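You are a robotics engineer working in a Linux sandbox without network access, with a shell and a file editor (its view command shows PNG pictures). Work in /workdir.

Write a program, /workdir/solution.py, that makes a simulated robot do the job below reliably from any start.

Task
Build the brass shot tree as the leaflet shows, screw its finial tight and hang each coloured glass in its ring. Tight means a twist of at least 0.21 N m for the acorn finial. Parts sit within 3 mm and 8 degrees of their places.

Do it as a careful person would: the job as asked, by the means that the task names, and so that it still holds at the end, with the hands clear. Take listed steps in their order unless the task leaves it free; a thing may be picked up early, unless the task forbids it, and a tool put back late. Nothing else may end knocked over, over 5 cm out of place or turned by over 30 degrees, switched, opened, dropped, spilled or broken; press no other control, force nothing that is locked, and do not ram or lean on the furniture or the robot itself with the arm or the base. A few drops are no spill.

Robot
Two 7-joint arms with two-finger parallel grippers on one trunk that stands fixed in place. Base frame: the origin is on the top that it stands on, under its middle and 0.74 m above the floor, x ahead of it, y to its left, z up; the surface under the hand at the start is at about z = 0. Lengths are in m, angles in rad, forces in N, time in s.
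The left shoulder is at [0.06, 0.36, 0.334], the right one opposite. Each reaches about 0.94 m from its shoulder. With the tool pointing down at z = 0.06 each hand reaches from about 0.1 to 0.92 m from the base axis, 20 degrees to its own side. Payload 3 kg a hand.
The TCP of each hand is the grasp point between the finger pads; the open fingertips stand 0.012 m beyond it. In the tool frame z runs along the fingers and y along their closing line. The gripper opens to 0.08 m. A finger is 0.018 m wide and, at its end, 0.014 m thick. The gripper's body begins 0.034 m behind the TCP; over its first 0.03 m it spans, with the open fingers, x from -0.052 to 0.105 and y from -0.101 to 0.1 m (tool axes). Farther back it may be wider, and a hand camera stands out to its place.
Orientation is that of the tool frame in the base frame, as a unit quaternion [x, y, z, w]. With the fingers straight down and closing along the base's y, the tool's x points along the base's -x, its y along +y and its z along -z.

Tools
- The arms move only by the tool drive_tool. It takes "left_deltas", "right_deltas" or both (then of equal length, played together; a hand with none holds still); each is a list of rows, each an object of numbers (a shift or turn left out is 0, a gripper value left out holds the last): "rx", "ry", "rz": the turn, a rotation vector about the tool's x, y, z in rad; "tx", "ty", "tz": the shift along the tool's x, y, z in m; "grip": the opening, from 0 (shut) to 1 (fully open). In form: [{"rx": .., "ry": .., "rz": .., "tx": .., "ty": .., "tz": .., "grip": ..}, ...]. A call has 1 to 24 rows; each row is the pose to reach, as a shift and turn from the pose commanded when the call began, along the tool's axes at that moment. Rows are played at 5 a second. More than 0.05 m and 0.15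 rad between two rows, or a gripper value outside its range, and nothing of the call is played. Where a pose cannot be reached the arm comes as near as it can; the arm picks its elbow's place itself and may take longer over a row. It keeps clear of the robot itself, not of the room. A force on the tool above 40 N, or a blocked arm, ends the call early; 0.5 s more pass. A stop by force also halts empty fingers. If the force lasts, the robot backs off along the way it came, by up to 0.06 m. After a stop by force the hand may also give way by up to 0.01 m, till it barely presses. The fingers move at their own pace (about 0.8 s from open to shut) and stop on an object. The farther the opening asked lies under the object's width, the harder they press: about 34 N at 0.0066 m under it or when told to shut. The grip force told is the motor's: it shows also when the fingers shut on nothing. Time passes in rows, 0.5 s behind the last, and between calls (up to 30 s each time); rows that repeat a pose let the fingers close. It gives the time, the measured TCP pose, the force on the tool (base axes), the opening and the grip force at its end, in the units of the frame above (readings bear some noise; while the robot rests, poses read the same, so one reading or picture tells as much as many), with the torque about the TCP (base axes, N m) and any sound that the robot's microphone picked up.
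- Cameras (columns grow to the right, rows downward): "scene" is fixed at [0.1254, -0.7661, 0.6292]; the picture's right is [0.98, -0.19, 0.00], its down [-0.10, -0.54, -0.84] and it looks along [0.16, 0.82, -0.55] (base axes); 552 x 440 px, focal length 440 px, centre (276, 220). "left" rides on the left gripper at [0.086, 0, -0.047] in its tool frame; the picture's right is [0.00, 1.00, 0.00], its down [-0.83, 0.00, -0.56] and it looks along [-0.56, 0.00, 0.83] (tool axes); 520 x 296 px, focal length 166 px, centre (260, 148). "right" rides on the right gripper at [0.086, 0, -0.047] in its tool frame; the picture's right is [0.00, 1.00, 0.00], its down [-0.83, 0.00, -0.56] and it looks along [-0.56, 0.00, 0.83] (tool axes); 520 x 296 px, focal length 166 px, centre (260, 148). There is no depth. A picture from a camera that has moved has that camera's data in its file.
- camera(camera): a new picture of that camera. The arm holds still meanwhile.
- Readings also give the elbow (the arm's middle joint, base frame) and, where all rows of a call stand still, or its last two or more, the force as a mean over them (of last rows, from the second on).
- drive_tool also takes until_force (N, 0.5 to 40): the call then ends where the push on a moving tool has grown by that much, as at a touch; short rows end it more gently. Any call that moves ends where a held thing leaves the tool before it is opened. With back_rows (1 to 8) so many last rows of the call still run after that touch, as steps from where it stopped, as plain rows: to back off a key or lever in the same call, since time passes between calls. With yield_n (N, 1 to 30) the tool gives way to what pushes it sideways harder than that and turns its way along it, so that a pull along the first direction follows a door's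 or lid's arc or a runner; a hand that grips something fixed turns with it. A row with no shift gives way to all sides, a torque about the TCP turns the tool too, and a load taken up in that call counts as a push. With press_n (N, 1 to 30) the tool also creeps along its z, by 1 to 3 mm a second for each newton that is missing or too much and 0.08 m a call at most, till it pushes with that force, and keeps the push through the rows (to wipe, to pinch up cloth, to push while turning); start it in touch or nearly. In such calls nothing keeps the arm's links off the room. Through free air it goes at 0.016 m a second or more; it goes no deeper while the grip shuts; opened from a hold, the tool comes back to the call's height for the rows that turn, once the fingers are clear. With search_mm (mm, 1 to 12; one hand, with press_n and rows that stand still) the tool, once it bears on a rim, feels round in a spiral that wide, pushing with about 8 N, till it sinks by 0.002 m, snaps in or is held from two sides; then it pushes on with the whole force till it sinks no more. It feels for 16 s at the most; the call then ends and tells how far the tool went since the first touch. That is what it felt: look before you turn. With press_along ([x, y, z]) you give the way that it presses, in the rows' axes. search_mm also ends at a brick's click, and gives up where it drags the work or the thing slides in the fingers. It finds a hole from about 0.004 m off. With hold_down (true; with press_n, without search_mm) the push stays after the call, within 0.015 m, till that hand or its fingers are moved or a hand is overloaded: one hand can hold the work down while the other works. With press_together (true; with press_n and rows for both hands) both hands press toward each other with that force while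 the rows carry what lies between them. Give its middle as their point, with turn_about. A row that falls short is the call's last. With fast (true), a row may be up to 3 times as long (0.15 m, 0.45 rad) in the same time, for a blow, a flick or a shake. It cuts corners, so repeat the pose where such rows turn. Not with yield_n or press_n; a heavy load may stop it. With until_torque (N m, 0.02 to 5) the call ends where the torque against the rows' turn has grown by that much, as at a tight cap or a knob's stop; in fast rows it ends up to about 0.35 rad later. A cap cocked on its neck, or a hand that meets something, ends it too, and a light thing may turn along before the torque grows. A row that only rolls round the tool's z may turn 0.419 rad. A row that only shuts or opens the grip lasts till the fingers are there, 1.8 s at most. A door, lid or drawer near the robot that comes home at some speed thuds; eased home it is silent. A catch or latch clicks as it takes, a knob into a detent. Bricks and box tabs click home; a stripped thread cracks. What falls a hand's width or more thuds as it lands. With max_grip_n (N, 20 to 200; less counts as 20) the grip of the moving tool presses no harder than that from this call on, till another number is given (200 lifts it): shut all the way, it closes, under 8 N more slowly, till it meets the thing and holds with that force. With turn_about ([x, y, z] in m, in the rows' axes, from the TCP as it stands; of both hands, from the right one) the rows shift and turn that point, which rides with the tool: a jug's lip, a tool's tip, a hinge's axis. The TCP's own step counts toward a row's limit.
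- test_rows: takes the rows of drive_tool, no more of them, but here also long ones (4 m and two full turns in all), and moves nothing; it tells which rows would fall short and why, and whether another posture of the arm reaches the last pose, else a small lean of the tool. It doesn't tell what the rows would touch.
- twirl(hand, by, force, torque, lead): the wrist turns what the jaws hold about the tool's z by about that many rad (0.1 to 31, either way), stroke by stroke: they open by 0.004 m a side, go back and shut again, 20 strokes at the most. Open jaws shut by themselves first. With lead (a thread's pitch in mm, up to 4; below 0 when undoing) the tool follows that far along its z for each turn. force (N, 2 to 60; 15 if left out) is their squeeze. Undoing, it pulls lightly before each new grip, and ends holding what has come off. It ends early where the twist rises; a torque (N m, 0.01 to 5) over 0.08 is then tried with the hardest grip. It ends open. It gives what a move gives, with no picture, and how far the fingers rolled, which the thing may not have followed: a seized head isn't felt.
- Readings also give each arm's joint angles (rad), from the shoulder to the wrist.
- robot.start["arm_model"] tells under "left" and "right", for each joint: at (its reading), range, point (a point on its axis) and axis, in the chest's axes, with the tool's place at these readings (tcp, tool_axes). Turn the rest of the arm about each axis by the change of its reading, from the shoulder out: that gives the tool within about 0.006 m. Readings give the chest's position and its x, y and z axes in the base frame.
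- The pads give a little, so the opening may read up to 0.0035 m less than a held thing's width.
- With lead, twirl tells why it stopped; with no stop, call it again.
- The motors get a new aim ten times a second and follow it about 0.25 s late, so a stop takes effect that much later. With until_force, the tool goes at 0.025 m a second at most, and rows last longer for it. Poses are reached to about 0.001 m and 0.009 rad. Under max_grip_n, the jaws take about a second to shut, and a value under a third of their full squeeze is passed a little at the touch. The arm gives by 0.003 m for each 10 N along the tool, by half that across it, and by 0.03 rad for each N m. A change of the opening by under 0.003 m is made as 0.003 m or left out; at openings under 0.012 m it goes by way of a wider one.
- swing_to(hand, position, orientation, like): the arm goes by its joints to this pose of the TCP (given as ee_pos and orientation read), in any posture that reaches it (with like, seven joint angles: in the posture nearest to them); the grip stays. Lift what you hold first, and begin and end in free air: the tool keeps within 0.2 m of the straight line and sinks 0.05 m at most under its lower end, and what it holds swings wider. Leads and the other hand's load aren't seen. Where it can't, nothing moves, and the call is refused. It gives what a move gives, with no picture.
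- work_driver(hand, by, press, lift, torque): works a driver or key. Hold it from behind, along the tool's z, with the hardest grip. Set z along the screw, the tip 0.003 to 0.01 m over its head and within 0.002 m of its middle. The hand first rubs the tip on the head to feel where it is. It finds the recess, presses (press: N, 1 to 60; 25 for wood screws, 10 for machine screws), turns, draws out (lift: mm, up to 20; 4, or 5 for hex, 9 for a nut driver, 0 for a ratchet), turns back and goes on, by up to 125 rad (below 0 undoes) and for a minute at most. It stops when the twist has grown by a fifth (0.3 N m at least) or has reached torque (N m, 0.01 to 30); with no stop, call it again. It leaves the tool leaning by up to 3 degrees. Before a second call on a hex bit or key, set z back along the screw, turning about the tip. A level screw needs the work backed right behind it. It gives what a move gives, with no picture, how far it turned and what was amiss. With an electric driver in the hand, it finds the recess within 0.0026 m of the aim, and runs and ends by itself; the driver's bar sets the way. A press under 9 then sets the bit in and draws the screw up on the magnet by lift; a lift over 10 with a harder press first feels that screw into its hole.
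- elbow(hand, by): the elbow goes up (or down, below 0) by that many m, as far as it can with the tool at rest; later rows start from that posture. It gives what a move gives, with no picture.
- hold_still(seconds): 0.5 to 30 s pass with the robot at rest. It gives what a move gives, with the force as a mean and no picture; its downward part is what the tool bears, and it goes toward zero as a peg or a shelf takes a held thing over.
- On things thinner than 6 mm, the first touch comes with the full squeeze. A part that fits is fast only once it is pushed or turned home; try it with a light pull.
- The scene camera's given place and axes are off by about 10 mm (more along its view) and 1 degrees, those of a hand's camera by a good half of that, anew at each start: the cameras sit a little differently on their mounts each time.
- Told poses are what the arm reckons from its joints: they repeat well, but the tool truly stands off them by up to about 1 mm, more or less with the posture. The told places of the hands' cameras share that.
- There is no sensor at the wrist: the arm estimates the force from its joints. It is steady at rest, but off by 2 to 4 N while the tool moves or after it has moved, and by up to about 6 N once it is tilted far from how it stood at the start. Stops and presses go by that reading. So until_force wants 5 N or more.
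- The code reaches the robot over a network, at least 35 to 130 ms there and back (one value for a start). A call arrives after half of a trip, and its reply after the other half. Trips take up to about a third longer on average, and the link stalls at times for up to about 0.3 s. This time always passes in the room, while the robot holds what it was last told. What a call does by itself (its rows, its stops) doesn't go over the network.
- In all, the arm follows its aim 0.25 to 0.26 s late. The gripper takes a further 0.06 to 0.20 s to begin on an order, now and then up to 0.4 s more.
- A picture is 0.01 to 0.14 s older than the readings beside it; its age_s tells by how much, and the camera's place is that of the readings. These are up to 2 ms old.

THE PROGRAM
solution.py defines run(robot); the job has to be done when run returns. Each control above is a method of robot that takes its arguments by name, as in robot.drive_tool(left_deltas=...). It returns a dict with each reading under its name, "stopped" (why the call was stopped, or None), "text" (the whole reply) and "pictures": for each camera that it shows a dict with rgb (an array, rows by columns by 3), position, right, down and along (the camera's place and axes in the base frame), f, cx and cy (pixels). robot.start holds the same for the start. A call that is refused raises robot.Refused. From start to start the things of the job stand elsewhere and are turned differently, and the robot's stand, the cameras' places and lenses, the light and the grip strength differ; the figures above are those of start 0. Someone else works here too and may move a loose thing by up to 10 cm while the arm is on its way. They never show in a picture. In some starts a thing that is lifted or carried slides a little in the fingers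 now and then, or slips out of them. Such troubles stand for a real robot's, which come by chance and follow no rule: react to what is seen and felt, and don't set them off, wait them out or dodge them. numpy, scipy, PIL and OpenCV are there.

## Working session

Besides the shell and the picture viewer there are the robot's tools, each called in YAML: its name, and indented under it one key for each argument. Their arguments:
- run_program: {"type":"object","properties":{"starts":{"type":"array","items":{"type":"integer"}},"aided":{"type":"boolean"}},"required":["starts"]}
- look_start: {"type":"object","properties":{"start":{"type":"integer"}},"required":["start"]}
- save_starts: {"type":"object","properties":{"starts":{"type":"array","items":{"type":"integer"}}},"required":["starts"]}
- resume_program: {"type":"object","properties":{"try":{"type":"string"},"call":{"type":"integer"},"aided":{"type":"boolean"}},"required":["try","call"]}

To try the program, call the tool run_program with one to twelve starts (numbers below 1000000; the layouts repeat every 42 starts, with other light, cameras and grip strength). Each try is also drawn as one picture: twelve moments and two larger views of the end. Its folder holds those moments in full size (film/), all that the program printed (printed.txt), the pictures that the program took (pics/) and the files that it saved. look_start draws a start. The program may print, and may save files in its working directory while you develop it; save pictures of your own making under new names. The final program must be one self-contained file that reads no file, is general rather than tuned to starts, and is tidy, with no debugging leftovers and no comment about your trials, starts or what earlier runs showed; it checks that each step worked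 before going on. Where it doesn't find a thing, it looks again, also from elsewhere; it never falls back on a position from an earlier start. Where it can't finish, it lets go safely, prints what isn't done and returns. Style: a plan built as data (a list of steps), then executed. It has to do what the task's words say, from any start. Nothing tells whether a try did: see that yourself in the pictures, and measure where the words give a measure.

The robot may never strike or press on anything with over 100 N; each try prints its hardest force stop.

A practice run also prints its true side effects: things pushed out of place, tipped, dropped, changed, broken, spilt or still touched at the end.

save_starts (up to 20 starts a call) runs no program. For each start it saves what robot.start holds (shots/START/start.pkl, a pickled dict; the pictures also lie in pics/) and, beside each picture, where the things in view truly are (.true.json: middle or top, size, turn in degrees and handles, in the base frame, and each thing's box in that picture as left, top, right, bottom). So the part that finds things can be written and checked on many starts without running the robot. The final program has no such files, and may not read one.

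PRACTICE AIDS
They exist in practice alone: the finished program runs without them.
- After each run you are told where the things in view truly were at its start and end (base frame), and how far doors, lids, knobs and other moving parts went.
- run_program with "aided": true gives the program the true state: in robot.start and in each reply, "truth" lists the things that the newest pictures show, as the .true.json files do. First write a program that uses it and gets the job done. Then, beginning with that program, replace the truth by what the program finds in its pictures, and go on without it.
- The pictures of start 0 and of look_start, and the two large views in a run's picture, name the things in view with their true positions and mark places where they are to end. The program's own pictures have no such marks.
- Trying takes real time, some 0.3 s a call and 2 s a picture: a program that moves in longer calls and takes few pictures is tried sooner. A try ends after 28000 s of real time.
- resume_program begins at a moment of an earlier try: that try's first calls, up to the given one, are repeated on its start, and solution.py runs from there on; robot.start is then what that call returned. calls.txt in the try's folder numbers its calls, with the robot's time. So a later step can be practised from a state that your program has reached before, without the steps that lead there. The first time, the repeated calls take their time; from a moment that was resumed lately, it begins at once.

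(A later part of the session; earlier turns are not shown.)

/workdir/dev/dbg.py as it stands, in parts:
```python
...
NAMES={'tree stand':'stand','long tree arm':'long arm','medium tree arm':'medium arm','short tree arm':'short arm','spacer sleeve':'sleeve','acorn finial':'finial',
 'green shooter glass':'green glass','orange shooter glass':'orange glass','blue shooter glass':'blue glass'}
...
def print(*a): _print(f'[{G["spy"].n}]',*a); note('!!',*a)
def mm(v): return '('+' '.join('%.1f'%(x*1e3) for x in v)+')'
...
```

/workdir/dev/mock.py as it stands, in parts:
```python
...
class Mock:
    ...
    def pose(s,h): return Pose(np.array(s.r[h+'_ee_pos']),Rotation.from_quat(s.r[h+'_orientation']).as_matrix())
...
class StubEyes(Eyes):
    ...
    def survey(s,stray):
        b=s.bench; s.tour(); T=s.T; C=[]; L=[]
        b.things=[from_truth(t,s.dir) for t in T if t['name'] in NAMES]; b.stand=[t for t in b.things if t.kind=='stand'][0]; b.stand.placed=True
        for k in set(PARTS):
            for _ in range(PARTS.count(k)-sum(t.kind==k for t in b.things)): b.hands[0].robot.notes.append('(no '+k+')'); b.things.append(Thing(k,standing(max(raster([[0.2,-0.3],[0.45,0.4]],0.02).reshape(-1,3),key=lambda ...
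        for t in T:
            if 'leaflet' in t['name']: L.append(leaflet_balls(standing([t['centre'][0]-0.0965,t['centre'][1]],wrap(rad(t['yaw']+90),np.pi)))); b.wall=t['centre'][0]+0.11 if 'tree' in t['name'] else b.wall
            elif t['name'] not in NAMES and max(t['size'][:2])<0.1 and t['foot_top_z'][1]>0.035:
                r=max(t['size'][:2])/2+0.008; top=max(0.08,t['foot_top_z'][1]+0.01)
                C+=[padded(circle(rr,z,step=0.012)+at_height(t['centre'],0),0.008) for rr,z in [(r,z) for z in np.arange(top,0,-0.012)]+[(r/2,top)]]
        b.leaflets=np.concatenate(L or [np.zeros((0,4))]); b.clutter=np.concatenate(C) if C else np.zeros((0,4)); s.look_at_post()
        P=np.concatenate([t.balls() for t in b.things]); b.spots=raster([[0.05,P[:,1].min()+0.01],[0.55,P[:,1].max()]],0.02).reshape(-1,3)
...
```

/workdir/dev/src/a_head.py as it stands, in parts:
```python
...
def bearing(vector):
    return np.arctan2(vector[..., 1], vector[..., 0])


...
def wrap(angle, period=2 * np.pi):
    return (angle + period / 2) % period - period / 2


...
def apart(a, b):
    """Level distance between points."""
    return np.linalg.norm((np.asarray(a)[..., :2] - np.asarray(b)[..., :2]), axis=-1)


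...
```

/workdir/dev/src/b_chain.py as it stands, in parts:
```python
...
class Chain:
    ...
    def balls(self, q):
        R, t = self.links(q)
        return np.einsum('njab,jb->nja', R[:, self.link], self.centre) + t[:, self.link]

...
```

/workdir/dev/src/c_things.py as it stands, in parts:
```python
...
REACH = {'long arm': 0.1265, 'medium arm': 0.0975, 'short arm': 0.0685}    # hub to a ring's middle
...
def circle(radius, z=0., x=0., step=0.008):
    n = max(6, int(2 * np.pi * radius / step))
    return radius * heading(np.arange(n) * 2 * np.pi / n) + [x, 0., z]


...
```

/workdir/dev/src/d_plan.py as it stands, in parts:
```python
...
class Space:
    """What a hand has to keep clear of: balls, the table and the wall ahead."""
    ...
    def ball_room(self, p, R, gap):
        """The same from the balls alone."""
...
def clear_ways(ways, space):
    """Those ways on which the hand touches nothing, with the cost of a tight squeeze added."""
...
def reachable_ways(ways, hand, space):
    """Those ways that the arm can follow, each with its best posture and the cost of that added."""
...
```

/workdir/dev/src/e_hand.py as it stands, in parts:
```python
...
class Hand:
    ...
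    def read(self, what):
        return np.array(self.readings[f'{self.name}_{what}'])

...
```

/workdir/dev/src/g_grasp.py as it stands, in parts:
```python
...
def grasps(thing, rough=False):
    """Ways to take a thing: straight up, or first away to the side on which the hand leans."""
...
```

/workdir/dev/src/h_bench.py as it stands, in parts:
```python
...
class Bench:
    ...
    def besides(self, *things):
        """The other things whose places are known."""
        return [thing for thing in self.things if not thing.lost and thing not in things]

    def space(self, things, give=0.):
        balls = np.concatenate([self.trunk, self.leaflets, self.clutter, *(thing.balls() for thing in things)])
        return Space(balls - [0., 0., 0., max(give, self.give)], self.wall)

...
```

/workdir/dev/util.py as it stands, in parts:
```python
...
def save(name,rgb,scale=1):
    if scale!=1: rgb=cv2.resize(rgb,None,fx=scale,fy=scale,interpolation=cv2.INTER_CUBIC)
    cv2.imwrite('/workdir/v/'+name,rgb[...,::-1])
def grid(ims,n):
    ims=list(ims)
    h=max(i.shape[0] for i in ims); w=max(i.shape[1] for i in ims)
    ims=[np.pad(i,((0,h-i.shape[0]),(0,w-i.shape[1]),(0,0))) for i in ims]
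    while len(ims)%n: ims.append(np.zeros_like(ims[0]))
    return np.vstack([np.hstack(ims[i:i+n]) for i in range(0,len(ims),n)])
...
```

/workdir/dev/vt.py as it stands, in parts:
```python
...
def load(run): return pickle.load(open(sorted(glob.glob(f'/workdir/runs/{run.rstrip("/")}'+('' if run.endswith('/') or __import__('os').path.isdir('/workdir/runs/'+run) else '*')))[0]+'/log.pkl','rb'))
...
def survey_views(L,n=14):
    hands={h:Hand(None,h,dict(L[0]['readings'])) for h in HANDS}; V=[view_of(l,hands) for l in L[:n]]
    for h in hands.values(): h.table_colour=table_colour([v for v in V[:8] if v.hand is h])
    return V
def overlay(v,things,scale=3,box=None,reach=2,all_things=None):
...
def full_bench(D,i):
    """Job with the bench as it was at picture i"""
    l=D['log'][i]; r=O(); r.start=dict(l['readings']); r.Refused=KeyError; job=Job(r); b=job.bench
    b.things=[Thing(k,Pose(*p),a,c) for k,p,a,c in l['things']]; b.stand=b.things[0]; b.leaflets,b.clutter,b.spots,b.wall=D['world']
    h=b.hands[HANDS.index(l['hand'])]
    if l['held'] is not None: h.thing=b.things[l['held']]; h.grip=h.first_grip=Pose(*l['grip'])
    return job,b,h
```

```bash
cd /workdir/dev; cat src/f4_find.py; cat src/f3_fit.py
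```

```text
# -------------------------------------------------------------------- finding

FIELD = np.array([[-0.08, -0.56], [0.66, 0.72]])     # the corners of the stretch of table that is searched
SIGNS = {                                            # by lightness, redness and yellowness against the table
    'stand': lambda light, red, yellow: (light < -0.3) & (yellow < -0.13) & (red > -0.25),
    'brass': lambda light, red, yellow: (yellow > 0.11) & (abs(red) < 0.17),
    'sleeve': lambda light, red, yellow: (light < -0.8) & (abs(red) < 0.16) & (abs(yellow + 0.05) < 0.22),
    'green glass': lambda light, red, yellow: (red < -0.15) & (yellow > 0.06),
    'orange glass': lambda light, red, yellow: (red > 0.24) & (yellow > 0.12),
    'blue glass': lambda light, red, yellow: (yellow < -0.36) & (red < -0.03),
    'paper': lambda light, red, yellow: (light > -0.5) & (red < -0.04) & (abs(yellow + 0.16) < 0.09)}


def raster(corners, step):
    x, y = (np.arange(low, high, step) for low, high in np.transpose(corners))
    return np.stack(np.meshgrid(x, y, [0.], indexing='ij'), -1)[:, :, 0]


def colour_share(kind, views, points):
    """In what share of the pictures each point has a kind's colour."""
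    sign, hits, looks = SIGNS.get(kind, SIGNS['brass']), 0, 0
    for view in views:
        tint, seen = view.lookup(view.tint, view.project(points))
        hits, looks = hits + (seen & sign(*np.moveaxis(tint, -1, 0))), looks + seen
    return hits / np.maximum(looks, min(len(views), 1 + len(views) // 5))


def peaks(image, places, radius, least, most):
    top = (image == ndimage.maximum_filter(image, 2 * radius + 1)) & (image > least)
    return places[top][np.argsort(-image[top])[:most]]


def find_stands(views, corners=FIELD):
    """Roughly, the likeliest first: dark discs with bare table round them, other than the robot's foot."""
    places = raster(corners, 0.006)
    share = colour_share('stand', views, places + DISC_TOP * UP)
    radius = np.hypot(*np.mgrid[-19:20, -19:20]) * 0.006
    inside, around = radius < 0.07, abs(radius - 0.1) < 0.015
    contrast = ndimage.correlate(share, inside / inside.sum() - around / around.sum()) * (apart(places, UP) > 0.12)
    return [Thing('stand', standing(place)) for place in peaks(contrast, places, 10, 0.25, 3)]


def best_pose(thing, views, p, R):
    """The thing in that one of many poses which agrees best with the pictures."""
    sums, counts = np.sum([view.agreement(thing.kind, p, R) for view in views], 0)
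    best = (sums / (counts + 0.3 * counts.max() + 1)).argmax()
    return replace(thing, pose=Pose(p[best], R[best]))


def best_of(thing, views, turns, reach, step):
    """The thing shifted on a raster and turned about the upright to suit the pictures."""
    shifts = raster([[-reach] * 2, [reach + step / 2] * 2], step).reshape(-1, 3)
    spins = turn(np.outer(turns, UP))
    p = (thing.middle + spins @ (thing.pose.p - thing.middle) + shifts[:, None]).reshape(-1, 3)
    return best_pose(thing, views, p, np.tile(spins @ thing.pose.R, (len(shifts), 1, 1)))


def best_slide(thing, view, turns):
    """The held thing slid between the pads and turned about the closing line to suit a picture."""
    tool = view.tool
    shifts = raster([[-0.006] * 2, [0.007] * 2], 0.0015).reshape(-1, 3) @ tool.R.T[[0, 2, 1]]
    spins = turn(np.outer(turns, tool.R[:, 1]))
    p = (tool.p + spins @ (thing.pose.p - tool.p) + shifts[:, None]).reshape(-1, 3)
    return best_pose(thing, [view], p, np.tile(spins @ thing.pose.R, (len(shifts), 1, 1)))


def nearest_views(views, point, most):
    seeing = [view for view in views if view.lookup(view.open, view.project(point))[1]]
    return sorted(seeing, key=lambda view: np.linalg.norm(view.camera.p - point))[:most]


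def in_sight(thing, view, others):
    """The share of a thing's edges, of those that face a camera, that nothing hides."""
    facing = outline(thing.kind, thing.pose.local(view.camera.p)[None], 0.003)[2].sum()
    return len(view.edges(thing, others)[0]) / facing


def likeness(thing, views, others):
    """How well edges and colour speak for a thing being where it is thought; None if it is out of sight."""
    edges, count = support(thing, views, others)
    if count < 15:
        return None
    if thing.kind in REACH:        # it has edges enough, and its flat hub may glare white
        return edges
    levels = np.array([0.25, 0.5, 0.75]) * thing.height
    points = thing.pose.carry(np.concatenate([circle(0.7 * thing.radius_at(z), z) for z in levels]))
    colour = colour_share(thing.kind, views, points).mean()
    return edges * min(1., 0.35 + 1.3 * colour)


def candidates(kind, views, others, corners, tilt):
    """Places in a stretch of table where a kind of thing seems to rest at a tilt, the likeliest first."""
    thing, places, found = Thing(kind, None), raster(corners, 0.003), []
    fallen = np.sin(tilt) > 0.5
    if fallen:
        heights = [thing.profile[:, 0].mean()]
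    else:
        heights = np.array([0.15, 0.5, 0.85]) * thing.height
    stand = next((other for other in others if other.kind == 'stand'), None)
    if stand:
        places[..., 2] = DISC_TOP * (apart(places, stand.pose.p) < DISC_RADIUS)
    share = np.mean([colour_share(kind, views, places + z * UP) for z in heights], 0)
    for other in others:
        if other.pose.p[2] < 0.03:
            share[apart(places, other.middle) < (0.02 if other is stand else other.profile[:, 0].max() + 0.004)] = 0
    share = ndimage.gaussian_filter(share, thing.profile[:, 0].max() / 0.006)
    for place in peaks(share, places, 4, 0.17, 20 if kind in REACH else 8):
        near = nearest_views(views, place + 0.01 * UP, 6)
        if not near:
            continue
        thing.pose = (resting(thing, place, tilt) if tilt else standing(place)).shifted(place[2] * UP)
        if fallen:
            guess = best_of(thing, near, rad(np.arange(0, 360, 15)), 0.009, 0.003)
        elif kind in REACH:
            hub = best_of(Thing('hub', thing.pose), near, [0.], 0.012, 0.002)
            guess = best_of(Thing(kind, hub.pose), near, rad(np.arange(0, 180, 1.5)), 0., 1.)
        else:
            guess = best_of(thing, near, [0.], 0.012, 0.002)
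        guess = fit(guess, near, others)
        found.append((likeness(guess, near, others) or 0., guess))
    return sorted(found, key=lambda entry: -entry[0])


def find_leaflets(views):
    """Balls over the leaflets, which lean back from a sharp edge of paper on the table."""
    places = raster([[0.36, -1.], [0.78, 1.]], 0.005)
    paper = ndimage.uniform_filter(colour_share('paper', views, places), (3, 11))
    behind = ndimage.uniform_filter1d(paper, 16, 0, origin=-8)
    edge = np.minimum(np.roll(paper, -2, 0) - np.roll(paper, 2, 0), behind + 0.1)[2:-16]
    front, sharp = places[2 + edge.argmax(0), 0, 0], ndimage.binary_opening(edge.max(0) > 0.3, np.ones(8))
    if not sharp.any():
        return np.zeros((0, 4))
    y = places[0, :, 1]
    front = np.interp(y, y[sharp], ndimage.median_filter(front[sharp], 15))
    feet = np.column_stack([front, y, 0 * y])[ndimage.binary_closing(sharp, np.ones(20))][1::5]
    face = feet[:, None] + np.outer(np.linspace(0, 0.29, 12), [0.5, 0., 0.866]) + [0.017, 0., -0.01]
    return padded(face.reshape(-1, 3), 0.023)


def wooden(view):
    return (np.abs(view.tint) < [0.25, 0.06, 0.08]).all(2)


def bare_pixels(view):
    """Where a picture shows a stretch of bare table, or any wide and even surface."""
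    x, y = (cv2.GaussianBlur(slope, (0, 0), 0.8) for slope in view.slopes)
    slope = np.sqrt((x * x + y * y).sum(2))
    even = ndimage.binary_opening(slope < max(0.016, 2.4 * np.percentile(slope, 30)), np.ones((2, 2)))
    labels = ndimage.label(even)[0]
    size = np.bincount(labels.ravel(), 1 + 7 * wooden(view).ravel())
    return ndimage.binary_dilation(even & (size[labels] > 4000))


def find_clutter(views, things, fixed):
    """Balls over what else stands about, as high as the pictures leave it possible; and spots of open table."""
    places = raster(FIELD, 0.01)[:, :, None] + np.outer(np.arange(0.005, 0.16, 0.01), UP)
    foot = places[:, :, 0]
    free, looks = np.zeros((2, *places.shape[:3]))
    table, shown = np.zeros((2, *foot.shape[:2]))
    for view in views:
        pixels = view.project(places)
        bare, seen = view.lookup(bare_pixels(view), pixels)
        free, looks = free + (bare & seen), looks + seen
        table += (bare & seen)[..., 0] & view.lookup(wooden(view), pixels[:, :, 0])[0]
        shown += seen[..., 0] & ~hidden_by_balls(view.bodies, foot.reshape(-1, 3), view.camera.p).reshape(shown.shape)
    ours = cKDTree(np.concatenate([thing.balls()[:, :2] for thing in things])).query(foot[..., :2])[0] < 0.026
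    known = ours | (shown < 2)
    for *centre, radius in fixed[fixed[:, 2] < 0.1]:
        known |= apart(foot, centre) < radius + 0.025
    solid = np.logical_and.accumulate((free <= looks // 8)[..., 1:], 2) & ~known[..., None]
    solid[..., :7] |= solid[..., 3:4]
    solid = ndimage.binary_dilation(solid & solid[..., 2:3])
    spots = ndimage.binary_erosion(ours | (table >= 2), iterations=4)
    return padded(places[:, :, 1:][solid & ~ndimage.binary_erosion(solid)], 0.008), foot[::2, ::2][spots[::2, ::2]]


def hexagon_yaw(stand, views):
    """The bearing of a corner of the post, from the directions of the edges round its top."""
    patch = raster([[-0.009] * 2, [0.009] * 2], 0.0002)
    inside, total = apart(patch, UP) < 0.0085, 0
    for view in views:
        if apart(view.camera.p, stand.pose.p) < 0.01:
            pixels = view.project(patch + at_height(stand.pose.p, HEX_TOP)).astype(np.float32)
            image = cv2.GaussianBlur(np.log(cv2.remap(view.rgb, pixels, None, cv2.INTER_CUBIC).clip(0) + 10), (0, 0), 1.5)
            x, y = np.gradient(image @ np.array([1., 0., -0.5]))
            slope = x + 1j * y
            total += (inside * slope ** 6 / (abs(slope) ** 4 + 1e-12) / (abs(slope) ** 2 + 0.05 ** 2)).sum()
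    return np.angle(-total) / 6


# -------------------------------------------------------------------- fitting

ON_TABLE = np.array([0.01, 0.01, 0., 0., 0., 0.15])      # spreads: shifts along three axes, turns about them
MOUNT = np.array([0.005, 0.005, 0.01, 0.012, 0.012, 0.012])
POSTURE = np.array([5e-4, 5e-4, 5e-4, 7e-4, 7e-4, 7e-4])


def nudge(x):
    return Pose(x[:3], turn(x[3:]))


def evidence(view, thing, others, reach):
    """A thing's edge points, what a shift of each does in pixels, how far off each lies, and its weight."""
    points, pixels, normals = view.edges(thing, others)
    offsets, clarity = view.nearest_edges(pixels, normals, reach)
    points, camera = thing.pose.carry(points), view.camera
    scale = view.f / camera.local(points)[:, 2:]
    pulls = scale * np.column_stack([normals, -((pixels - view.centre) * normals).sum(1) / view.f]) @ camera.R.T
    return points, pulls, offsets, 3 * clarity * (clarity > 0.3) * np.minimum(1, 0.0012 * scale[:, 0])


def leverage(frame, points, pulls):
    return np.hstack([pulls @ frame.R, np.cross(points - frame.p, pulls) @ frame.R])


def best_step(J, offsets, weights, x, reach):
    """A least-squares step, in units of the spreads, that gives little weight to stray edges."""
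    step = np.zeros(len(x))
    for scale in reach * np.array([1., 0.5, 0.35, 0.35]):
        weighted = J.T * weights / (1 + ((offsets - J @ step) / scale) ** 2)
        step = np.linalg.solve(weighted @ J + np.eye(len(x)), weighted @ offsets - x)
    return step


def fit(thing, views, others, spread=ON_TABLE, frame=None, reaches=(3, 2, 1.5, 1.5), swelling=0.):
    """The thing where its edges lie best on the pictures'.

    It moves along a frame's axes; with swelling, its outline may look so much too wide or narrow."""
    frame = frame or Pose(thing.pose.p)
    rest, x = frame.inverse() @ thing.pose, np.zeros(6)
    for reach in reaches:
        points, pulls, offsets, weights = map(np.concatenate, zip(*(evidence(v, thing, others, reach) for v in views)))
        outward = np.sign((pulls * (points - thing.middle)).sum(1)) * np.linalg.norm(pulls, axis=1)
        J = np.column_stack([leverage(frame, points, pulls) * spread, outward * swelling])
        x += best_step(J, offsets, weights, np.r_[x, 0.], reach)[:6]
        thing = replace(thing, pose=frame @ nudge(x * spread) @ rest)
    return thing


def support(thing, views, others):
    """The share of a thing's edges in sight that the pictures show, and the number of these."""
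    found = [view.nearest_edges(*view.edges(thing, others)[1:], 1.5) for view in views]
    offsets, clarity = map(np.concatenate, zip(*found))
    return (np.minimum(clarity / 0.5, 1) / (1 + (offsets / 1.1) ** 4)).sum() / (len(offsets) + 3), len(offsets)


def calibrate(stand, views, reaches, below=np.inf):
    """Fits the stand's place, the cameras' mounts and each picture's own small error together."""
    hands = list(dict.fromkeys(view.hand for view in views))
    for reach in reaches:
        x = np.concatenate([np.zeros(6), *(np.r_[h.mount.p, rotvec(h.mount.R)] / MOUNT for h in hands),
                            *(view.error for view in views)])
        rows = []
        for k, view in enumerate(views):
            points, pulls, offsets, weights = evidence(view, stand, [], reach)
            J = np.zeros((len(points), len(x) // 6, 6))
            J[:, 0] = leverage(stand.pose, points, pulls) * ON_TABLE
            J[:, 1 + hands.index(view.hand)] = -leverage(view.camera, points, pulls) * MOUNT
            J[:, 1 + len(hands) + k] = -leverage(view.camera, points, pulls) * POSTURE
            rows.append((J.reshape(-1, len(x)), offsets, weights * (points[:, 2] < below)))
        x = (x + best_step(*map(np.concatenate, zip(*rows)), x, reach)).reshape(-1, 6)
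        stand.pose = stand.pose @ nudge(x[0] * ON_TABLE)
        for hand, mount in zip(hands, x[1:]):
            hand.mount = nudge(mount * MOUNT)
        for view, error in zip(views, x[1 + len(hands):]):
            view.settle(error)


def table_colour(views):
    points = np.stack(np.meshgrid(np.arange(0.15, 0.5, 0.01), np.arange(-0.3, 0.45, 0.01), [0.]), -1).reshape(-1, 3)
    samples = (view.lookup(view.rgb, view.project(points)) for view in views)
    return np.median(np.concatenate([colour[seen] for colour, seen in samples]), 0)
```

```bash
cd /workdir/runs; cat > /tmp/y2.py <<'EOF'
exec(open('/workdir/dev/vt.py').read())
import os
for run in sys.argv[1:]:
    if not os.path.exists(f'/workdir/runs/{run}/log.pkl'): continue
    D=load(run)
    if not isinstance(D,dict): continue
    sy=None; A={}; est=None; first={}
    for i,l in enumerate(D['log']):
        T={NAMES.get(t['name']):t for t in l['truth'] or []}
        if 'stand' in T: sy=T['stand']['yaw']; sp=T['stand']['centre']
        for k in REACH:
            if k in T and sy is not None and apart(np.array(T[k]['centre']),np.array(sp))<0.004 and T[k]['centre'][2]<0.198 and not (l['held'] is not None and l['things'][l['held']][0]==k): A[k]=round(float(wrap(T[k]['yaw']-sy,60))); first.setdefault(k,A[k])
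        if l['things'] and sy is not None and est is None and 'thread' in (l['step'] or ''): est=wrap(np.degrees(bearing(l['things'][0][1][1][:,0]))-sy,60)
    print(run,'est err',est and round(est,1),'first',list(first.values()),'last',list(A.values()))
EOF
python /tmp/y2.py $(ls -d 0[1-3]*_start*) 2>&1 | tail -50
```

```text
029_start0 est err -0.0 first [] last []
030_start0 est err 21.9 first [] last []
031_start0 est err -0.4 first [0, 0, -1] last [0, 0, -1]
032_start0 est err 0.1 first [0, -2, 0] last [-5, 2, -6]
033_start0 est err -0.3 first [0, 0, 0] last [0, 0, 0]
033_start3 est err 1.3 first [] last []
034_start10 est err 3.7 first [0, 3, 4] last [0, 3, 4]
034_start17 est err -1.2 first [1, 1, -1] last [1, 1, -1]
034_start3 est err -0.5 first [0, 0, 0] last [0, 0, 0]
034_start31 est err -1.4 first [-2, 2, -2] last [-1, 2, -2]
035_start1 est err 1.2 first [0, 0, 2] last [0, 0, 2]
035_start10 est err 3.3 first [-1, 0, 2] last [-1, 0, 2]
035_start13 est err -2.2 first [] last []
035_start22 est err -1.5 first [8, -1] last [8, -1]
035_start38 est err 0.4 first [-1, -3, 1] last [-2, -3, 0]
035_start5 est err -1.8 first [] last []
038_start1 est err 1.8 first [0, 1, 3] last [1, 1, 3]
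038_start10 est err 3.1 first [3, 3, 3] last [3, 3, 3]
038_start20 est err 2.2 first [-5] last [-5]
038_start5 est err -2.8 first [5] last [5]
```

```bash
cd /workdir/dev; cat > /tmp/d1.py <<'EOF'
exec(open('/workdir/dev/vt.py').read())
for run,kind,near in (('038_start10','finial',(0.279,-0.337)),('038_start1','green glass',(0.168,-0.293))):
    D=load(run); job,b,h=full_bench(D,len(D['log'])-1)
    t=min((t for t in b.things if t.kind==kind),key=lambda t:apart(t.middle,np.array(near))); print(run,mm(t.middle),'lying',t.lying,np.degrees(bearing(t.pose.R[:,2])))
    for o in b.things:
        if apart(o.middle,t.middle)<0.2: print('    ',o.kind,mm(o.middle))
    sp=b.space(b.besides(t)); W=grasps(t,True); C=clear_ways(W,sp); print(' ways',len(W),'clear',len(C))
    for nm,B in (('trunk',b.trunk),('clutter',b.clutter),('things',np.concatenate([o.balls() for o in b.besides(t)]))): print('  clear of',nm,len(clear_ways(W,Space(B,b.wall))))
    for hand in b.hands:
        R=reachable_ways(C,hand,sp); bd=hand.bounds; hand.bounds=bd[1:]; R2=reachable_ways(C,hand,sp); hand.bounds=bd
        f=lambda R:[('%.0f/%.0f/%d%s:%.0f'%(wrap(np.degrees(bearing(w.goal.R[:,1]))-90,360),np.degrees(np.arcsin(-w.goal.R[2,0])),len(w.out),'d'*(w.drift>0),w.cost)) for w in sorted(R,key=lambda w:w.cost)[:12]]
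        print('  ',hand.name,len(R),f(R),'\n      no shoulder',len(R2),f(R2))
EOF
OMP_NUM_THREADS=1 python /tmp/d1.py; cat /workdir/runs/036*/printed.txt | head -60 | cut -c1-250; ls /workdir/runs | tail -12
```

```text
038_start10 (279.2 -336.4 12.7) lying True -49.95474338883373
     orange glass (411.7 -326.5 29.0)
     blue glass (336.8 -228.2 29.0)
     blue glass (210.1 -241.1 29.0)
     finial (279.2 -336.4 12.7)
 ways 268 clear 4
  clear of trunk 201
  clear of clutter 8
  clear of things 52
   left 2 ['-95/24/0:22', '-95/12/0:23'] 
      no shoulder 2 ['-95/24/0:22', '-95/12/0:23']
   right 0 [] 
      no shoulder 0 []
038_start1 (167.6 -294.5 29.0) lying False 0.0
     green glass (167.6 -294.5 29.0)
 ways 1008 clear 2
  clear of trunk 108
  clear of clutter 517
  clear of things 989
   left 1 ['-165/24/0d:19'] 
      no shoulder 1 ['-165/24/0d:19']
   right 0 [] 
      no shoulder 0 []
down {'stopped': None, 'text': 'every row is in reach'} ['stopped', 'text', 'every row is in reach', 'truth', 'pictures']
in ((0.2, -0.2), 0, 0) {'stopped': None, 'text': 'left hand would fall short: row 7, 8, 9, 10, 11, 12, 13, 14, 15, 16, 17, 18, 19, 20, 21, 22, 23 (row 7: the arm would meet the other arm; short by 0.012 m and 0.0 rad; no clear posture reaches the las
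down left hand would fall short: row 1, 2, 3, 4 (row 1: the arm would meet the other arm; short by 0.04 m and 0.0 rad; another posture of the arm reaches the last pose) 
in ((0.2, -0.2), 90, 0) left hand would fall short: row 1, 2, 3, 4, 5, 6, 7, 8, 9, 10, 11, 12, 13, 14, 15, 16, 17, 18, 19, 20, 21, 22, 23, 24 (row 1: the arm would meet the other arm; short by 0.04 m and 0.0 rad; no clear posture reaches the last pos
no way [ 0.16 -0.1   0.33]
035_start1
035_start10
035_start13
035_start22
035_start38
035_start5
036_start22
037_start22
038_start1
038_start10
038_start20
038_start5
```

```bash
cd /workdir/dev; cat > /tmp/d2.py <<'EOF'
exec(open('/workdir/dev/vt.py').read())
ims=[]
for run in sys.argv[1:]:
    D=load(run); job,b,h=full_bench(D,len(D['log'])-1); S=700
    im=np.full((int(0.85*S),int(1.35*S),3),255,np.uint8); P=lambda p:(int((0.75-p[1])*S),int((0.7-p[0])*S))
    for s in b.spots: cv2.circle(im,P(s),1,(170,220,170),-1)
    for c in b.trunk[b.trunk[:,2]<0.2]: cv2.circle(im,P(c),int(c[3]*S),(150,150,150),1)
    for c in b.clutter[np.argsort(b.clutter[:,2])]: cv2.circle(im,P(c),int(c[3]*S),(255,int(230-1400*c[2]),0),-1)
    for t in b.things:
        for c in t.balls(): cv2.circle(im,P(c),1,(0,0,255),-1)
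    for t in {(t['name'],tuple(t['centre'])):t for l in D['log'][:14] for t in l['truth']}.values():
        if t['name'] not in NAMES: cv2.circle(im,P(t['centre']),int(min(t['size'][:2])/2*S),(0,0,0),1); cv2.putText(im,t['name'][:9]+' %.0f'%(t['foot_top_z'][1]*1e3),P(t['centre']),0,0.35,(0,0,0))
    ims.append(im)
save('a.png',np.vstack(ims))
EOF
python /tmp/d2.py 038_start10 038_start1
```

```text
(no output)
```

View /workdir/v/a.png

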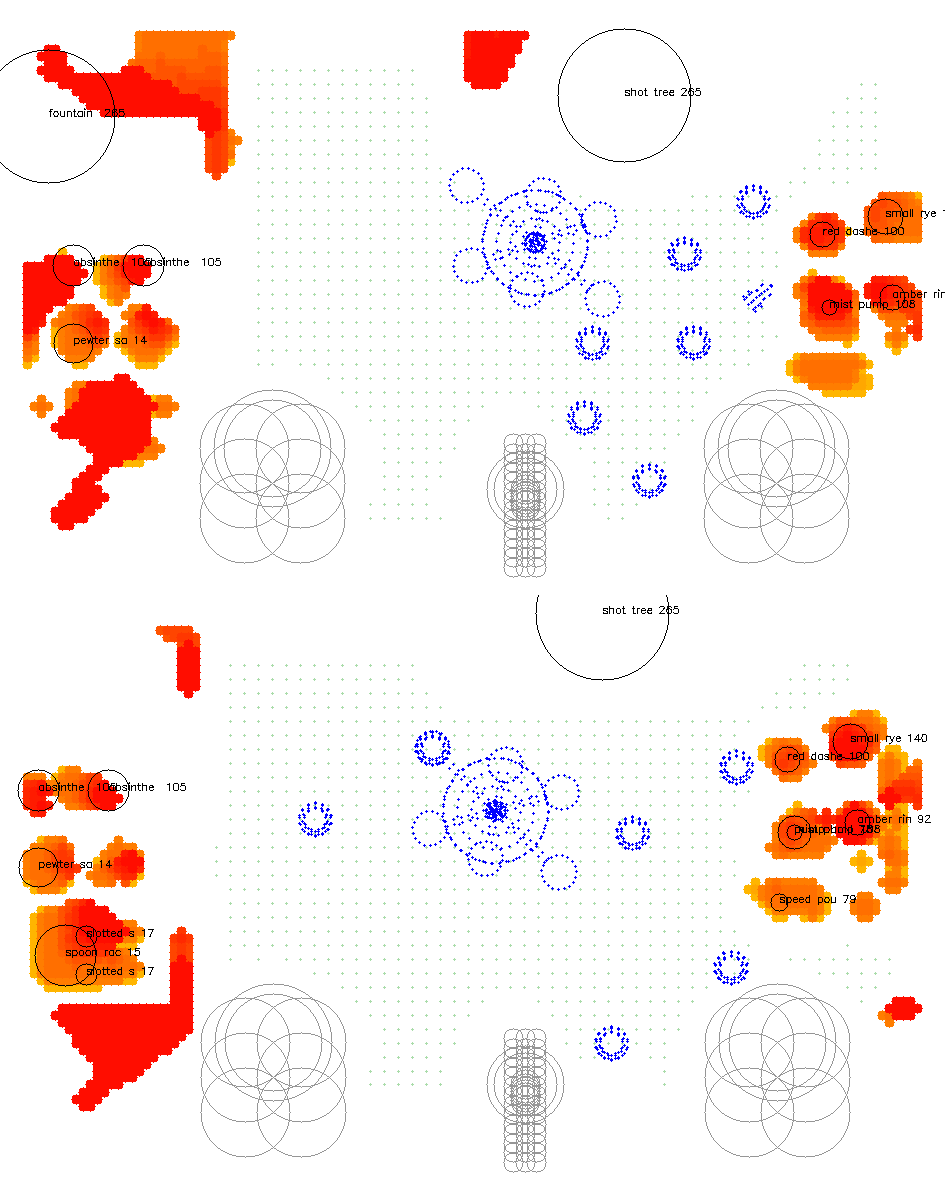

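```bash
cd /workdir/dev; cat > /tmp/d1.py <<'EOF'
exec(open('/workdir/dev/vt.py').read())
for run,kind,near in (('038_start10','finial',(0.279,-0.337)),('038_start1','green glass',(0.168,-0.293))):
    D=load(run); job,b,h=full_bench(D,len(D['log'])-1)
    t=min((t for t in b.things if t.kind==kind),key=lambda t:apart(t.middle,np.array(near))); print(run,mm(t.middle))
    W=[w for w in grasps(t,True) if not w.out and not w.drift]
    key=lambda w:(round(wrap(np.degrees(bearing(w.goal.R[:,1]))-90,360)),round(np.degrees(np.arcsin(-w.goal.R[2,0]))))
    for nm,B in (('trunk',b.trunk),('clutter',b.clutter),('things',np.concatenate([o.balls() for o in b.besides(t)]))):
        sp=Space(B,b.wall); T={key(w):sp.ball_room(w.goal.p[None],w.goal.R[None],w.gap)[0] for w in W}
        Y=sorted({k[0] for k in T}); print(nm,'yaw',' '.join('%4d'%y for y in Y))
        for tl in sorted({k[1] for k in T}):
            if tl%12==0 or tl==-62: print('   %6d'%tl,' '.join('%4d'%(T[y,tl]*1e3) if (y,tl) in T else '    ' for y in Y))
EOF
OMP_NUM_THREADS=1 python /tmp/d1.py
```

```text
038_start10 (279.2 -336.4 12.7)
trunk yaw -170 -155 -140 -125 -110  -95  -80  -65  -50  -35  -20   -5   10   25   40   55   70   85  100  115  130  145  160  175
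      -60                                           25                                                          -5               
      -48                                           25                                                          -5               
      -36                                           25                                                          -4               
      -24   25   25   21    6   11   24   25   25   25   25   25   25   25   25   25   25   25   25   25   17    2    5   25   25
      -12   25   25   25   25   19   24   25   25   25   25   25   25   25   25   25   25   25   25   25   17   14   25   25   25
        0   25   25   25   25   25   25   25   21   25   25   25   25   25   25   25   25   25   25   25   21   25   25   25   25
       12   25   25   25   25   25   25   25   17   14   25   23   10   13   17   11   14   19   24   25   25   25   25   25   25
       24   25   25   25   25   25   25   25   17    2    5   17    2    4   -2  -12    4   11   24   25   25   25   25   25   25
clutter yaw -170 -155 -140 -125 -110  -95  -80  -65  -50  -35  -20   -5   10   25   40   55   70   85  100  115  130  145  160  175
      -60                                           -8                                                          -1               
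      -48                                           -8                                                          -1               
      -36                                           -8                                                          -1               
      -24   -8   -8   -8   -8   -8   -8   -8   -8   -8   -8   -8   -8   -8   -8   -8   -8   -8   -8   -8   -8   -2   -8   -8   -8
      -12   -8   -8   -8   -8   -8   -8   -8   -8   -8   -8   -8   -8   -8   -8   -8   -8   -8   -8   -8   -8   -6   -8   -8   -8
        0   -8   -8   -8   -8   -8   -5   -1   -6   -8   -8   -8   -8   -8   -8   -8   -8   -8   -8   -8   -8   -8   -8   -8   -8
       12   -8   -8   -8   -8   -4    5    9   -1   -2   -8   -8   -8   -8   -8   -8   -8   -8   -8   -8   -8   -8   -8   -8   -8
       24   -8   -8   -8   -8    3   16   21    2   -2   -8   -8   -8   -8   -8   -8   -8   -8   -8   -8   -8   -8   -8   -8   -8
things yaw -170 -155 -140 -125 -110  -95  -80  -65  -50  -35  -20   -5   10   25   40   55   70   85  100  115  130  145  160  175
      -60                                           -1                                                          -1               
      -48                                           -1                                                          -1               
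      -36                                           -1                                                          -1               
      -24   -1   -1   -1    7   24    8    7    0    6   -1   -1   -1    0   -1   -1   -1   -1    5    9   -1   -1   -1   -1    0
      -12   -1   -1   -1    0   17    5    7    7   -1   -1   -1   -1   11   -1   -1   -1    3    5    7    6   -1   -1   -1   10
        0    1   -1   -1   -1    0    5    5    0   -1   -1   -1    4    3   -1   -1   -1   11    5    7   14   -1   -1   -1    2
       12   -1   -1   -1   -1   -1    5    5   -1   -1   -1   -1   10   -1   -1   -1    0   17    5    7    7   -1   -1   -1   -1
       24   -1   -1   -1   -1   -1    5    5   -1   -1   -1   -1    0   -1   -1   -1    7   24    8    7    0    6   -1   -1   -1
038_start1 (167.6 -294.5 29.0)
trunk yaw -180 -165 -150 -135 -120 -105  -90  -75  -60  -45  -30  -15    0   15   30   45   60   75   90  105  120  135  150  165
      -62  -85  -85  -85  -85  -83  -85  -81  -68  -54  -31   -6    0   10   22   25   20   10    2   -5  -26  -51  -66  -78  -85
      -48  -83  -85  -83  -85  -81  -85  -81  -68  -60  -40  -14    0   10   14   18   15    9    1   -9  -36  -57  -66  -78  -85
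      -36  -61  -70  -70  -70  -63  -74  -81  -68  -62  -48  -23    0   -2   -6   -4   -6   -4    1  -18  -44  -61  -66  -78  -77
      -24  -49  -59  -54  -57  -54  -56  -77  -68  -63  -54  -31   -5  -20  -28  -27  -29  -22   -7  -26  -51  -63  -66  -78  -60
      -12  -32  -28  -25  -28  -32  -39  -64  -68  -63  -60  -41  -16  -33  -50  -50  -51  -37  -26  -37  -57  -63  -66  -68  -43
        0  -15  -15  -12  -15  -15  -26  -50  -65  -63  -65  -55  -30  -37  -62  -66  -65  -42  -52  -50  -65  -63  -65  -55  -30
       12   -7   -5   -1   -5   -7  -12  -36  -57  -63  -66  -68  -43  -37  -67  -79  -73  -61  -63  -64  -68  -63  -60  -41  -16
       24    3    6   10    7    3   -1  -26  -51  -63  -66  -78  -60  -49  -67  -84  -73  -70  -63  -77  -68  -63  -54  -31   -5
       36   10   20   24   19    8    1  -18  -44  -61  -66  -78  -77  -61  -70  -83  -85  -85  -74  -81  -68  -62  -48  -23    0
clutter yaw -180 -165 -150 -135 -120 -105  -90  -75  -60  -45  -30  -15    0   15   30   45   60   75   90  105  120  135  150  165
      -62   25   25   25   16   -2   -8   -8   -8   -8   -8   -8   -8   -8   -8   -8   -7    4   25   25   25   25   25   25   25
      -48   25   25   25   12   -2   -8   -8   -8   -5   -5   -4   -8   -5   -8   -8   -7    2   23   25   25   25   25   25   25
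      -36   25   25   25    9   -4   -8   -8    0   11    8    7    9    7   -5   -8   -7    1   16   25   25   25   25   25   25
      -24   25   25   19    6   -4   -8   -2   14   22   23   23   23   18    5   -7   -7    1   10   25   25   25   25   25   25
      -12   25   25   12    0   -2   -5    7   25   25   25   25   25   25   18   -3   -4    0    5   23   25   25   25   25   25
        0   25   23    4    0    0    1   14   25   25   25   25   25   25   23    4    0    0    1   14   25   15    2    2    6
       12   19   18   -3   -4    0    5   23   25   25   25   25   25   25   25   12    0   -2   -5    7   18    2   -8   -8   -8
       24    6    5   -7   -7    1   10   25   25   25   25   25   25   25   25   19    6   -4   -8   -2   14   -4   -8   -8   -8
       36   -6   -5   -8   -7    1   16   25   25   25   25   25   25   25   25   25    9   -4   -8   -8    0   -8   -8   -8   -8
things yaw -180 -165 -150 -135 -120 -105  -90  -75  -60  -45  -30  -15    0   15   30   45   60   75   90  105  120  135  150  165
      -62   25   25   25   25   25   25   25   25   25   25   25   25   25   25   25   25   25   25   25   25   25   25   25   25
      -48   25   25   25   25   25   25   25   25   25   25   25   25   25   25   25   25   25   25   25   25   25   25   25   25
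      -36   25   25   25   25   25   25   25   25   25   25   25   25   25   25   25   25   25   25   25   25   25   25   25   25
      -24   25   25   25   25   25   25   25   25   25   25   25   25   25   25   25   25   25   25   25   25   25   25   25   25
      -12   25   25   25   25   25   25   25   25   25   25   25   25   25   25   25   25   25   25   25   25   25   25   25   25
        0   25   25   25   25   25   25   25   25   25   25   25   25   25   25   25   25   25   25   25   25   25   25   25   25
       12   25   25   25   25   25   25   25   25   25   25   25   25   25   25   25   25   25   25   25   25   25   25   25   25
       24   25   25   25   25   25   25   25   25   25   25   25   25   25   25   25   25   25   25   25   25   25   25   25   25
       36   25   25   25   25   25   25   25   25   25   25   25   25   25   25   25   25   25   25   25   25   25   25   25   25
```

```bash
cd /workdir/dev; cat > /tmp/d3.py <<'EOF'
exec(open('/workdir/dev/vt.py').read())
ims=[]
for run,pt in (('038_start1',(0.24,-0.36,0.03)),('038_start10',(0.26,-0.40,0.03))):
    D=load(run); V=survey_views(D['log'],8); C=D['world'][1]
    for t in {(t['name'],tuple(t['centre'])):t for l in D['log'][:14] for t in l['truth']}.values():
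        if t['name'] not in NAMES and t['centre'][1]<0: print(run,t['name'],t['centre'],t['size'],t['foot_top_z'])
    for v in (V[0],V[1],V[6]):
        ims.append(overlay(v,[],4,(pt,55)))
save('a.png',grid(ims,3))
EOF
python /tmp/d3.py
```

```text
038_start1 mist pump [0.36, -0.385, 0.057] [0.024, 0.024, 0.102] [0.006, 0.108]
038_start1 small rye bottle [0.49, -0.465, 0.07] [0.052, 0.052, 0.14] [0.0, 0.14]
038_start1 amber rinse bottle [0.375, -0.475, 0.046] [0.039, 0.039, 0.092] [0.0, 0.092]
038_start1 pump holder [0.36, -0.385, 0.039] [0.05, 0.05, 0.078] [0.0, 0.078]
038_start1 shot tree leaflet [0.674, -0.11, 0.133] [0.42, 0.193, 0.265] [0.0, 0.265]
038_start1 red dasher bottle [0.465, -0.375, 0.05] [0.038, 0.038, 0.1] [0.0, 0.1]
038_start1 copper stirring spoon [0.237, -0.727, 0.021] [0.252, 0.023, 0.011] [0.016, 0.027]
038_start1 spoon holder [0.237, -0.72, 0.013] [0.13, 0.024, 0.025] [0.0, 0.025]
038_start1 bar board [0.38, -0.73, 0.022] [0.4, 0.19, 0.043] [0.0, 0.043]
038_start1 speed pourer [0.26, -0.363, 0.043] [0.026, 0.026, 0.072] [0.007, 0.079]
038_start10 small rye bottle [0.39, -0.515, 0.07] [0.052, 0.052, 0.14] [0.0, 0.14]
038_start10 mist pump [0.26, -0.435, 0.057] [0.024, 0.024, 0.102] [0.006, 0.108]
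038_start10 red dasher bottle [0.365, -0.425, 0.05] [0.038, 0.038, 0.1] [0.0, 0.1]
038_start10 shot tree leaflet [0.563, -0.142, 0.133] [0.42, 0.193, 0.265] [0.0, 0.265]
038_start10 bar board [0.28, -0.78, 0.022] [0.4, 0.19, 0.043] [0.0, 0.043]
038_start10 amber rinse bottle [0.275, -0.525, 0.046] [0.039, 0.039, 0.092] [0.0, 0.092]
038_start10 copper stirring spoon [0.137, -0.777, 0.021] [0.252, 0.023, 0.011] [0.016, 0.027]
```

View /workdir/v/a.png

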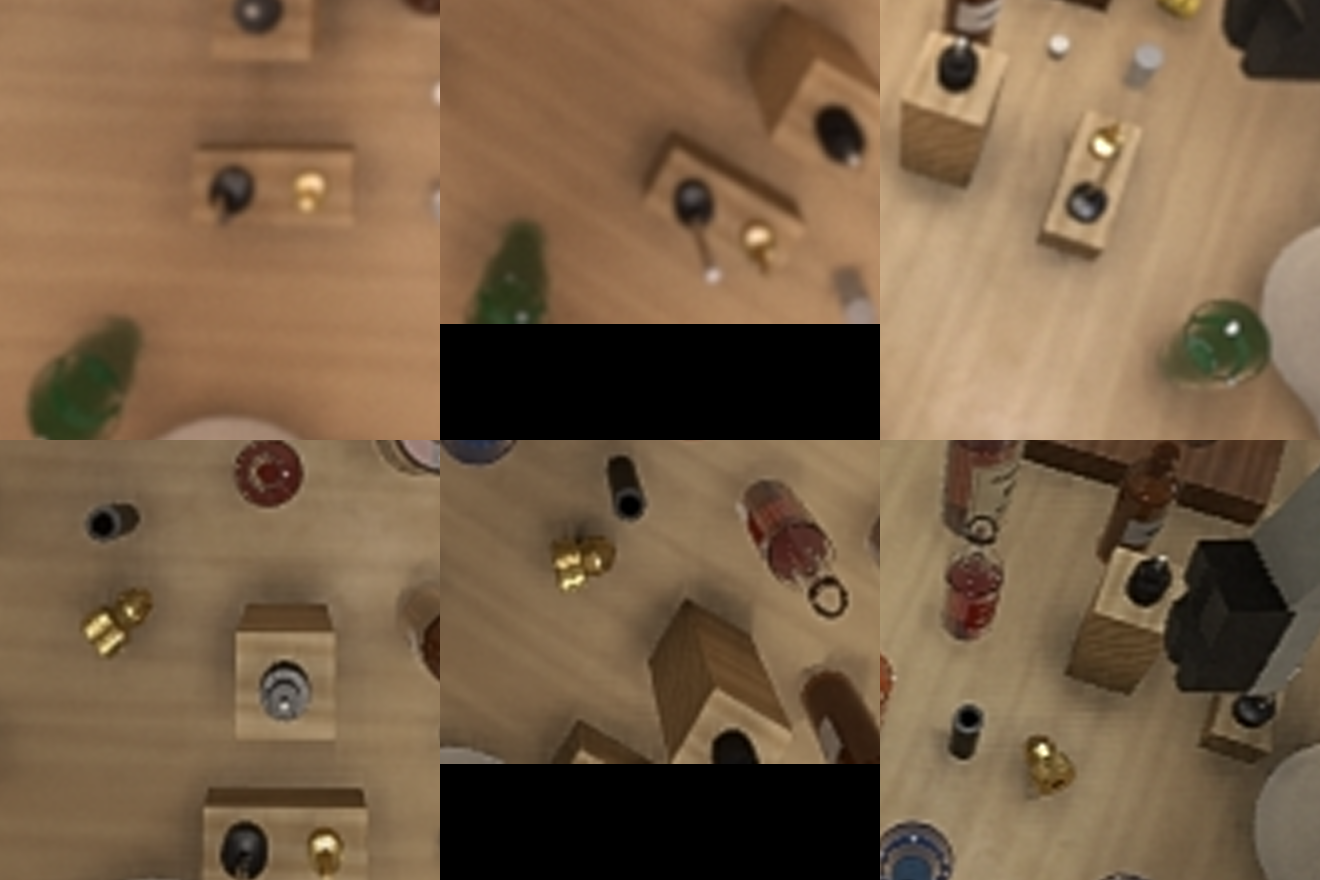

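```bash
cd /workdir/dev; cat > /tmp/d4.py <<'EOF'
exec(open('/workdir/dev/vt.py').read())
import os
for run in sorted(os.listdir('/workdir/runs')):
    if run<'033' or not os.path.exists(f'/workdir/runs/{run}/log.pkl'): continue
    D=load(run)
    if not D['world']: continue
    C=D['world'][1]; out=[]
    for t in {(t['name'],tuple(t['centre'])):t for l in D['log'][:14] for t in l['truth'] or []}.values():
        c=np.array(t['centre']); top=t['foot_top_z'][1]
        if t['name'] in NAMES or max(t['size'][:2])>0.1 or top<0.04 or not(-0.5<c[1]<0.66): continue
        r=t['size'][0]/2; 
        rr=np.where(C[:,2]>0.7*top,r*0.45,r) if 'bottle' in t['name'] else r
        d=np.hypot((apart(C,c)-rr).clip(0),(C[:,2]-top).clip(0))[C[:,2]>0.035]
        over=C[apart(C,c)<0.008,2].max(initial=0)+0.008-top
        out.append('%s(%.2f) side %.0f top %.0f'%(t['name'].split()[-2][:6],c[1],(d.min()+0.008)*1e3,over*1e3))
    print(run,' | '.join(out))
EOF
python /tmp/d4.py
```

```text
033_start0 mist(-0.39) side 8 top 25 | rye(-0.47) side 8 top 23 | dasher(-0.38) side 14 top 33 | absint(0.59) side 8 top -2 | pump(-0.39) side 8 top 55 | speed(-0.36) side 8 top 24
033_start3 mist(-0.43) side 8 top 55 | dasher(-0.42) side 8 top 33 | absint(0.65) side 8 top -22 | absint(0.55) side 8 top 48 | pump(-0.43) side 8 top 85
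034_start10 mist(-0.43) side 17 top 55 | dasher(-0.42) side 14 top 53 | absint(0.55) side 8 top 58 | absint(0.65) side 8 top 58
034_start17 mist(-0.43) side 11 top 55 | dasher(-0.42) side 10 top 33 | absint(0.65) side 8 top -97 | absint(0.55) side 8 top 58 | pump(-0.43) side 13 top 85 | speed(-0.41) side 11 top 34
034_start3 mist(-0.43) side 8 top 55 | dasher(-0.42) side 14 top 33 | absint(0.65) side 8 top -97 | absint(0.55) side 8 top -22 | pump(-0.43) side 8 top 85 | speed(-0.41) side 11 top 34
034_start31 mist(-0.28) side 11 top 45 | rye(-0.36) side 8 top 23 | rinse(-0.38) side 10 top 71 | dasher(-0.28) side 10 top 33 | speed(-0.26) side 8 top 14 | dasher(-0.31) side 8 top 39 | pump(-0.28) side 13 top 75
035_start1 mist(-0.39) side 8 top 25 | rye(-0.47) side 8 top 23 | rinse(-0.47) side 14 top 71 | pump(-0.39) side 8 top 55 | dasher(-0.38) side 10 top 33 | absint(0.59) side 8 top 58 | speed(-0.36) side 8 top 14
035_start10 mist(-0.43) side 17 top 55 | dasher(-0.42) side 14 top 53 | absint(0.55) side 8 top 58 | absint(0.65) side 8 top 58
035_start13 mist(-0.39) side 8 top 25 | rye(-0.47) side 9 top 23 | rinse(-0.47) side 14 top 71 | dasher(-0.38) side 14 top 43 | absint(0.59) side 8 top 58 | pump(-0.39) side 13 top 55 | speed(-0.36) side 8 top 24
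035_start22 mist(-0.39) side 11 top 25 | rye(-0.47) side 9 top 23 | rinse(-0.47) side 14 top 71 | dasher(-0.38) side 14 top 33 | absint(0.59) side 8 top 38 | pump(-0.39) side 10 top 55 | speed(-0.36) side 11 top 24
035_start38 mist(-0.34) side 8 top 25 | rye(-0.41) side 8 top 23 | rinse(-0.42) side 14 top 71 | dasher(-0.33) side 10 top 23 | absint(0.65) side 8 top 58 | speed(-0.31) side 8 top 24 | pump(-0.34) side 8 top 55
035_start5 mist(-0.34) side 8 top 25 | rye(-0.41) side 12 top 23 | rinse(-0.42) side 14 top 71 | dasher(-0.33) side 10 top 43 | absint(0.65) side 8 top 58 | speed(-0.31) side 8 top 24 | pump(-0.34) side 8 top 55
038_start1 mist(-0.39) side 8 top 25 | rye(-0.47) side 8 top 23 | rinse(-0.47) side 14 top 71 | pump(-0.39) side 8 top 55 | dasher(-0.38) side 10 top 33 | absint(0.59) side 8 top 58 | speed(-0.36) side 8 top 14
038_start10 mist(-0.43) side 17 top 55 | dasher(-0.42) side 14 top 53 | absint(0.55) side 8 top 58 | absint(0.65) side 8 top 58
038_start20 rye(-0.27) side 8 top 23 | rinse(-0.28) side 8 top 51 | mist(-0.18) side 8 top 25 | dasher(-0.17) side 10 top 33 | pump(-0.18) side 8 top 55 | speed(-0.16) side 8 top 14 | dasher(-0.21) side 8 top 39
038_start5 mist(-0.34) side 8 top 35 | rye(-0.41) side 9 top 23 | rinse(-0.42) side 14 top 71 | dasher(-0.33) side 10 top 43 | absint(0.65) side 8 top 38 | speed(-0.31) side 8 top 24 | pump(-0.34) side 8 top 65
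```

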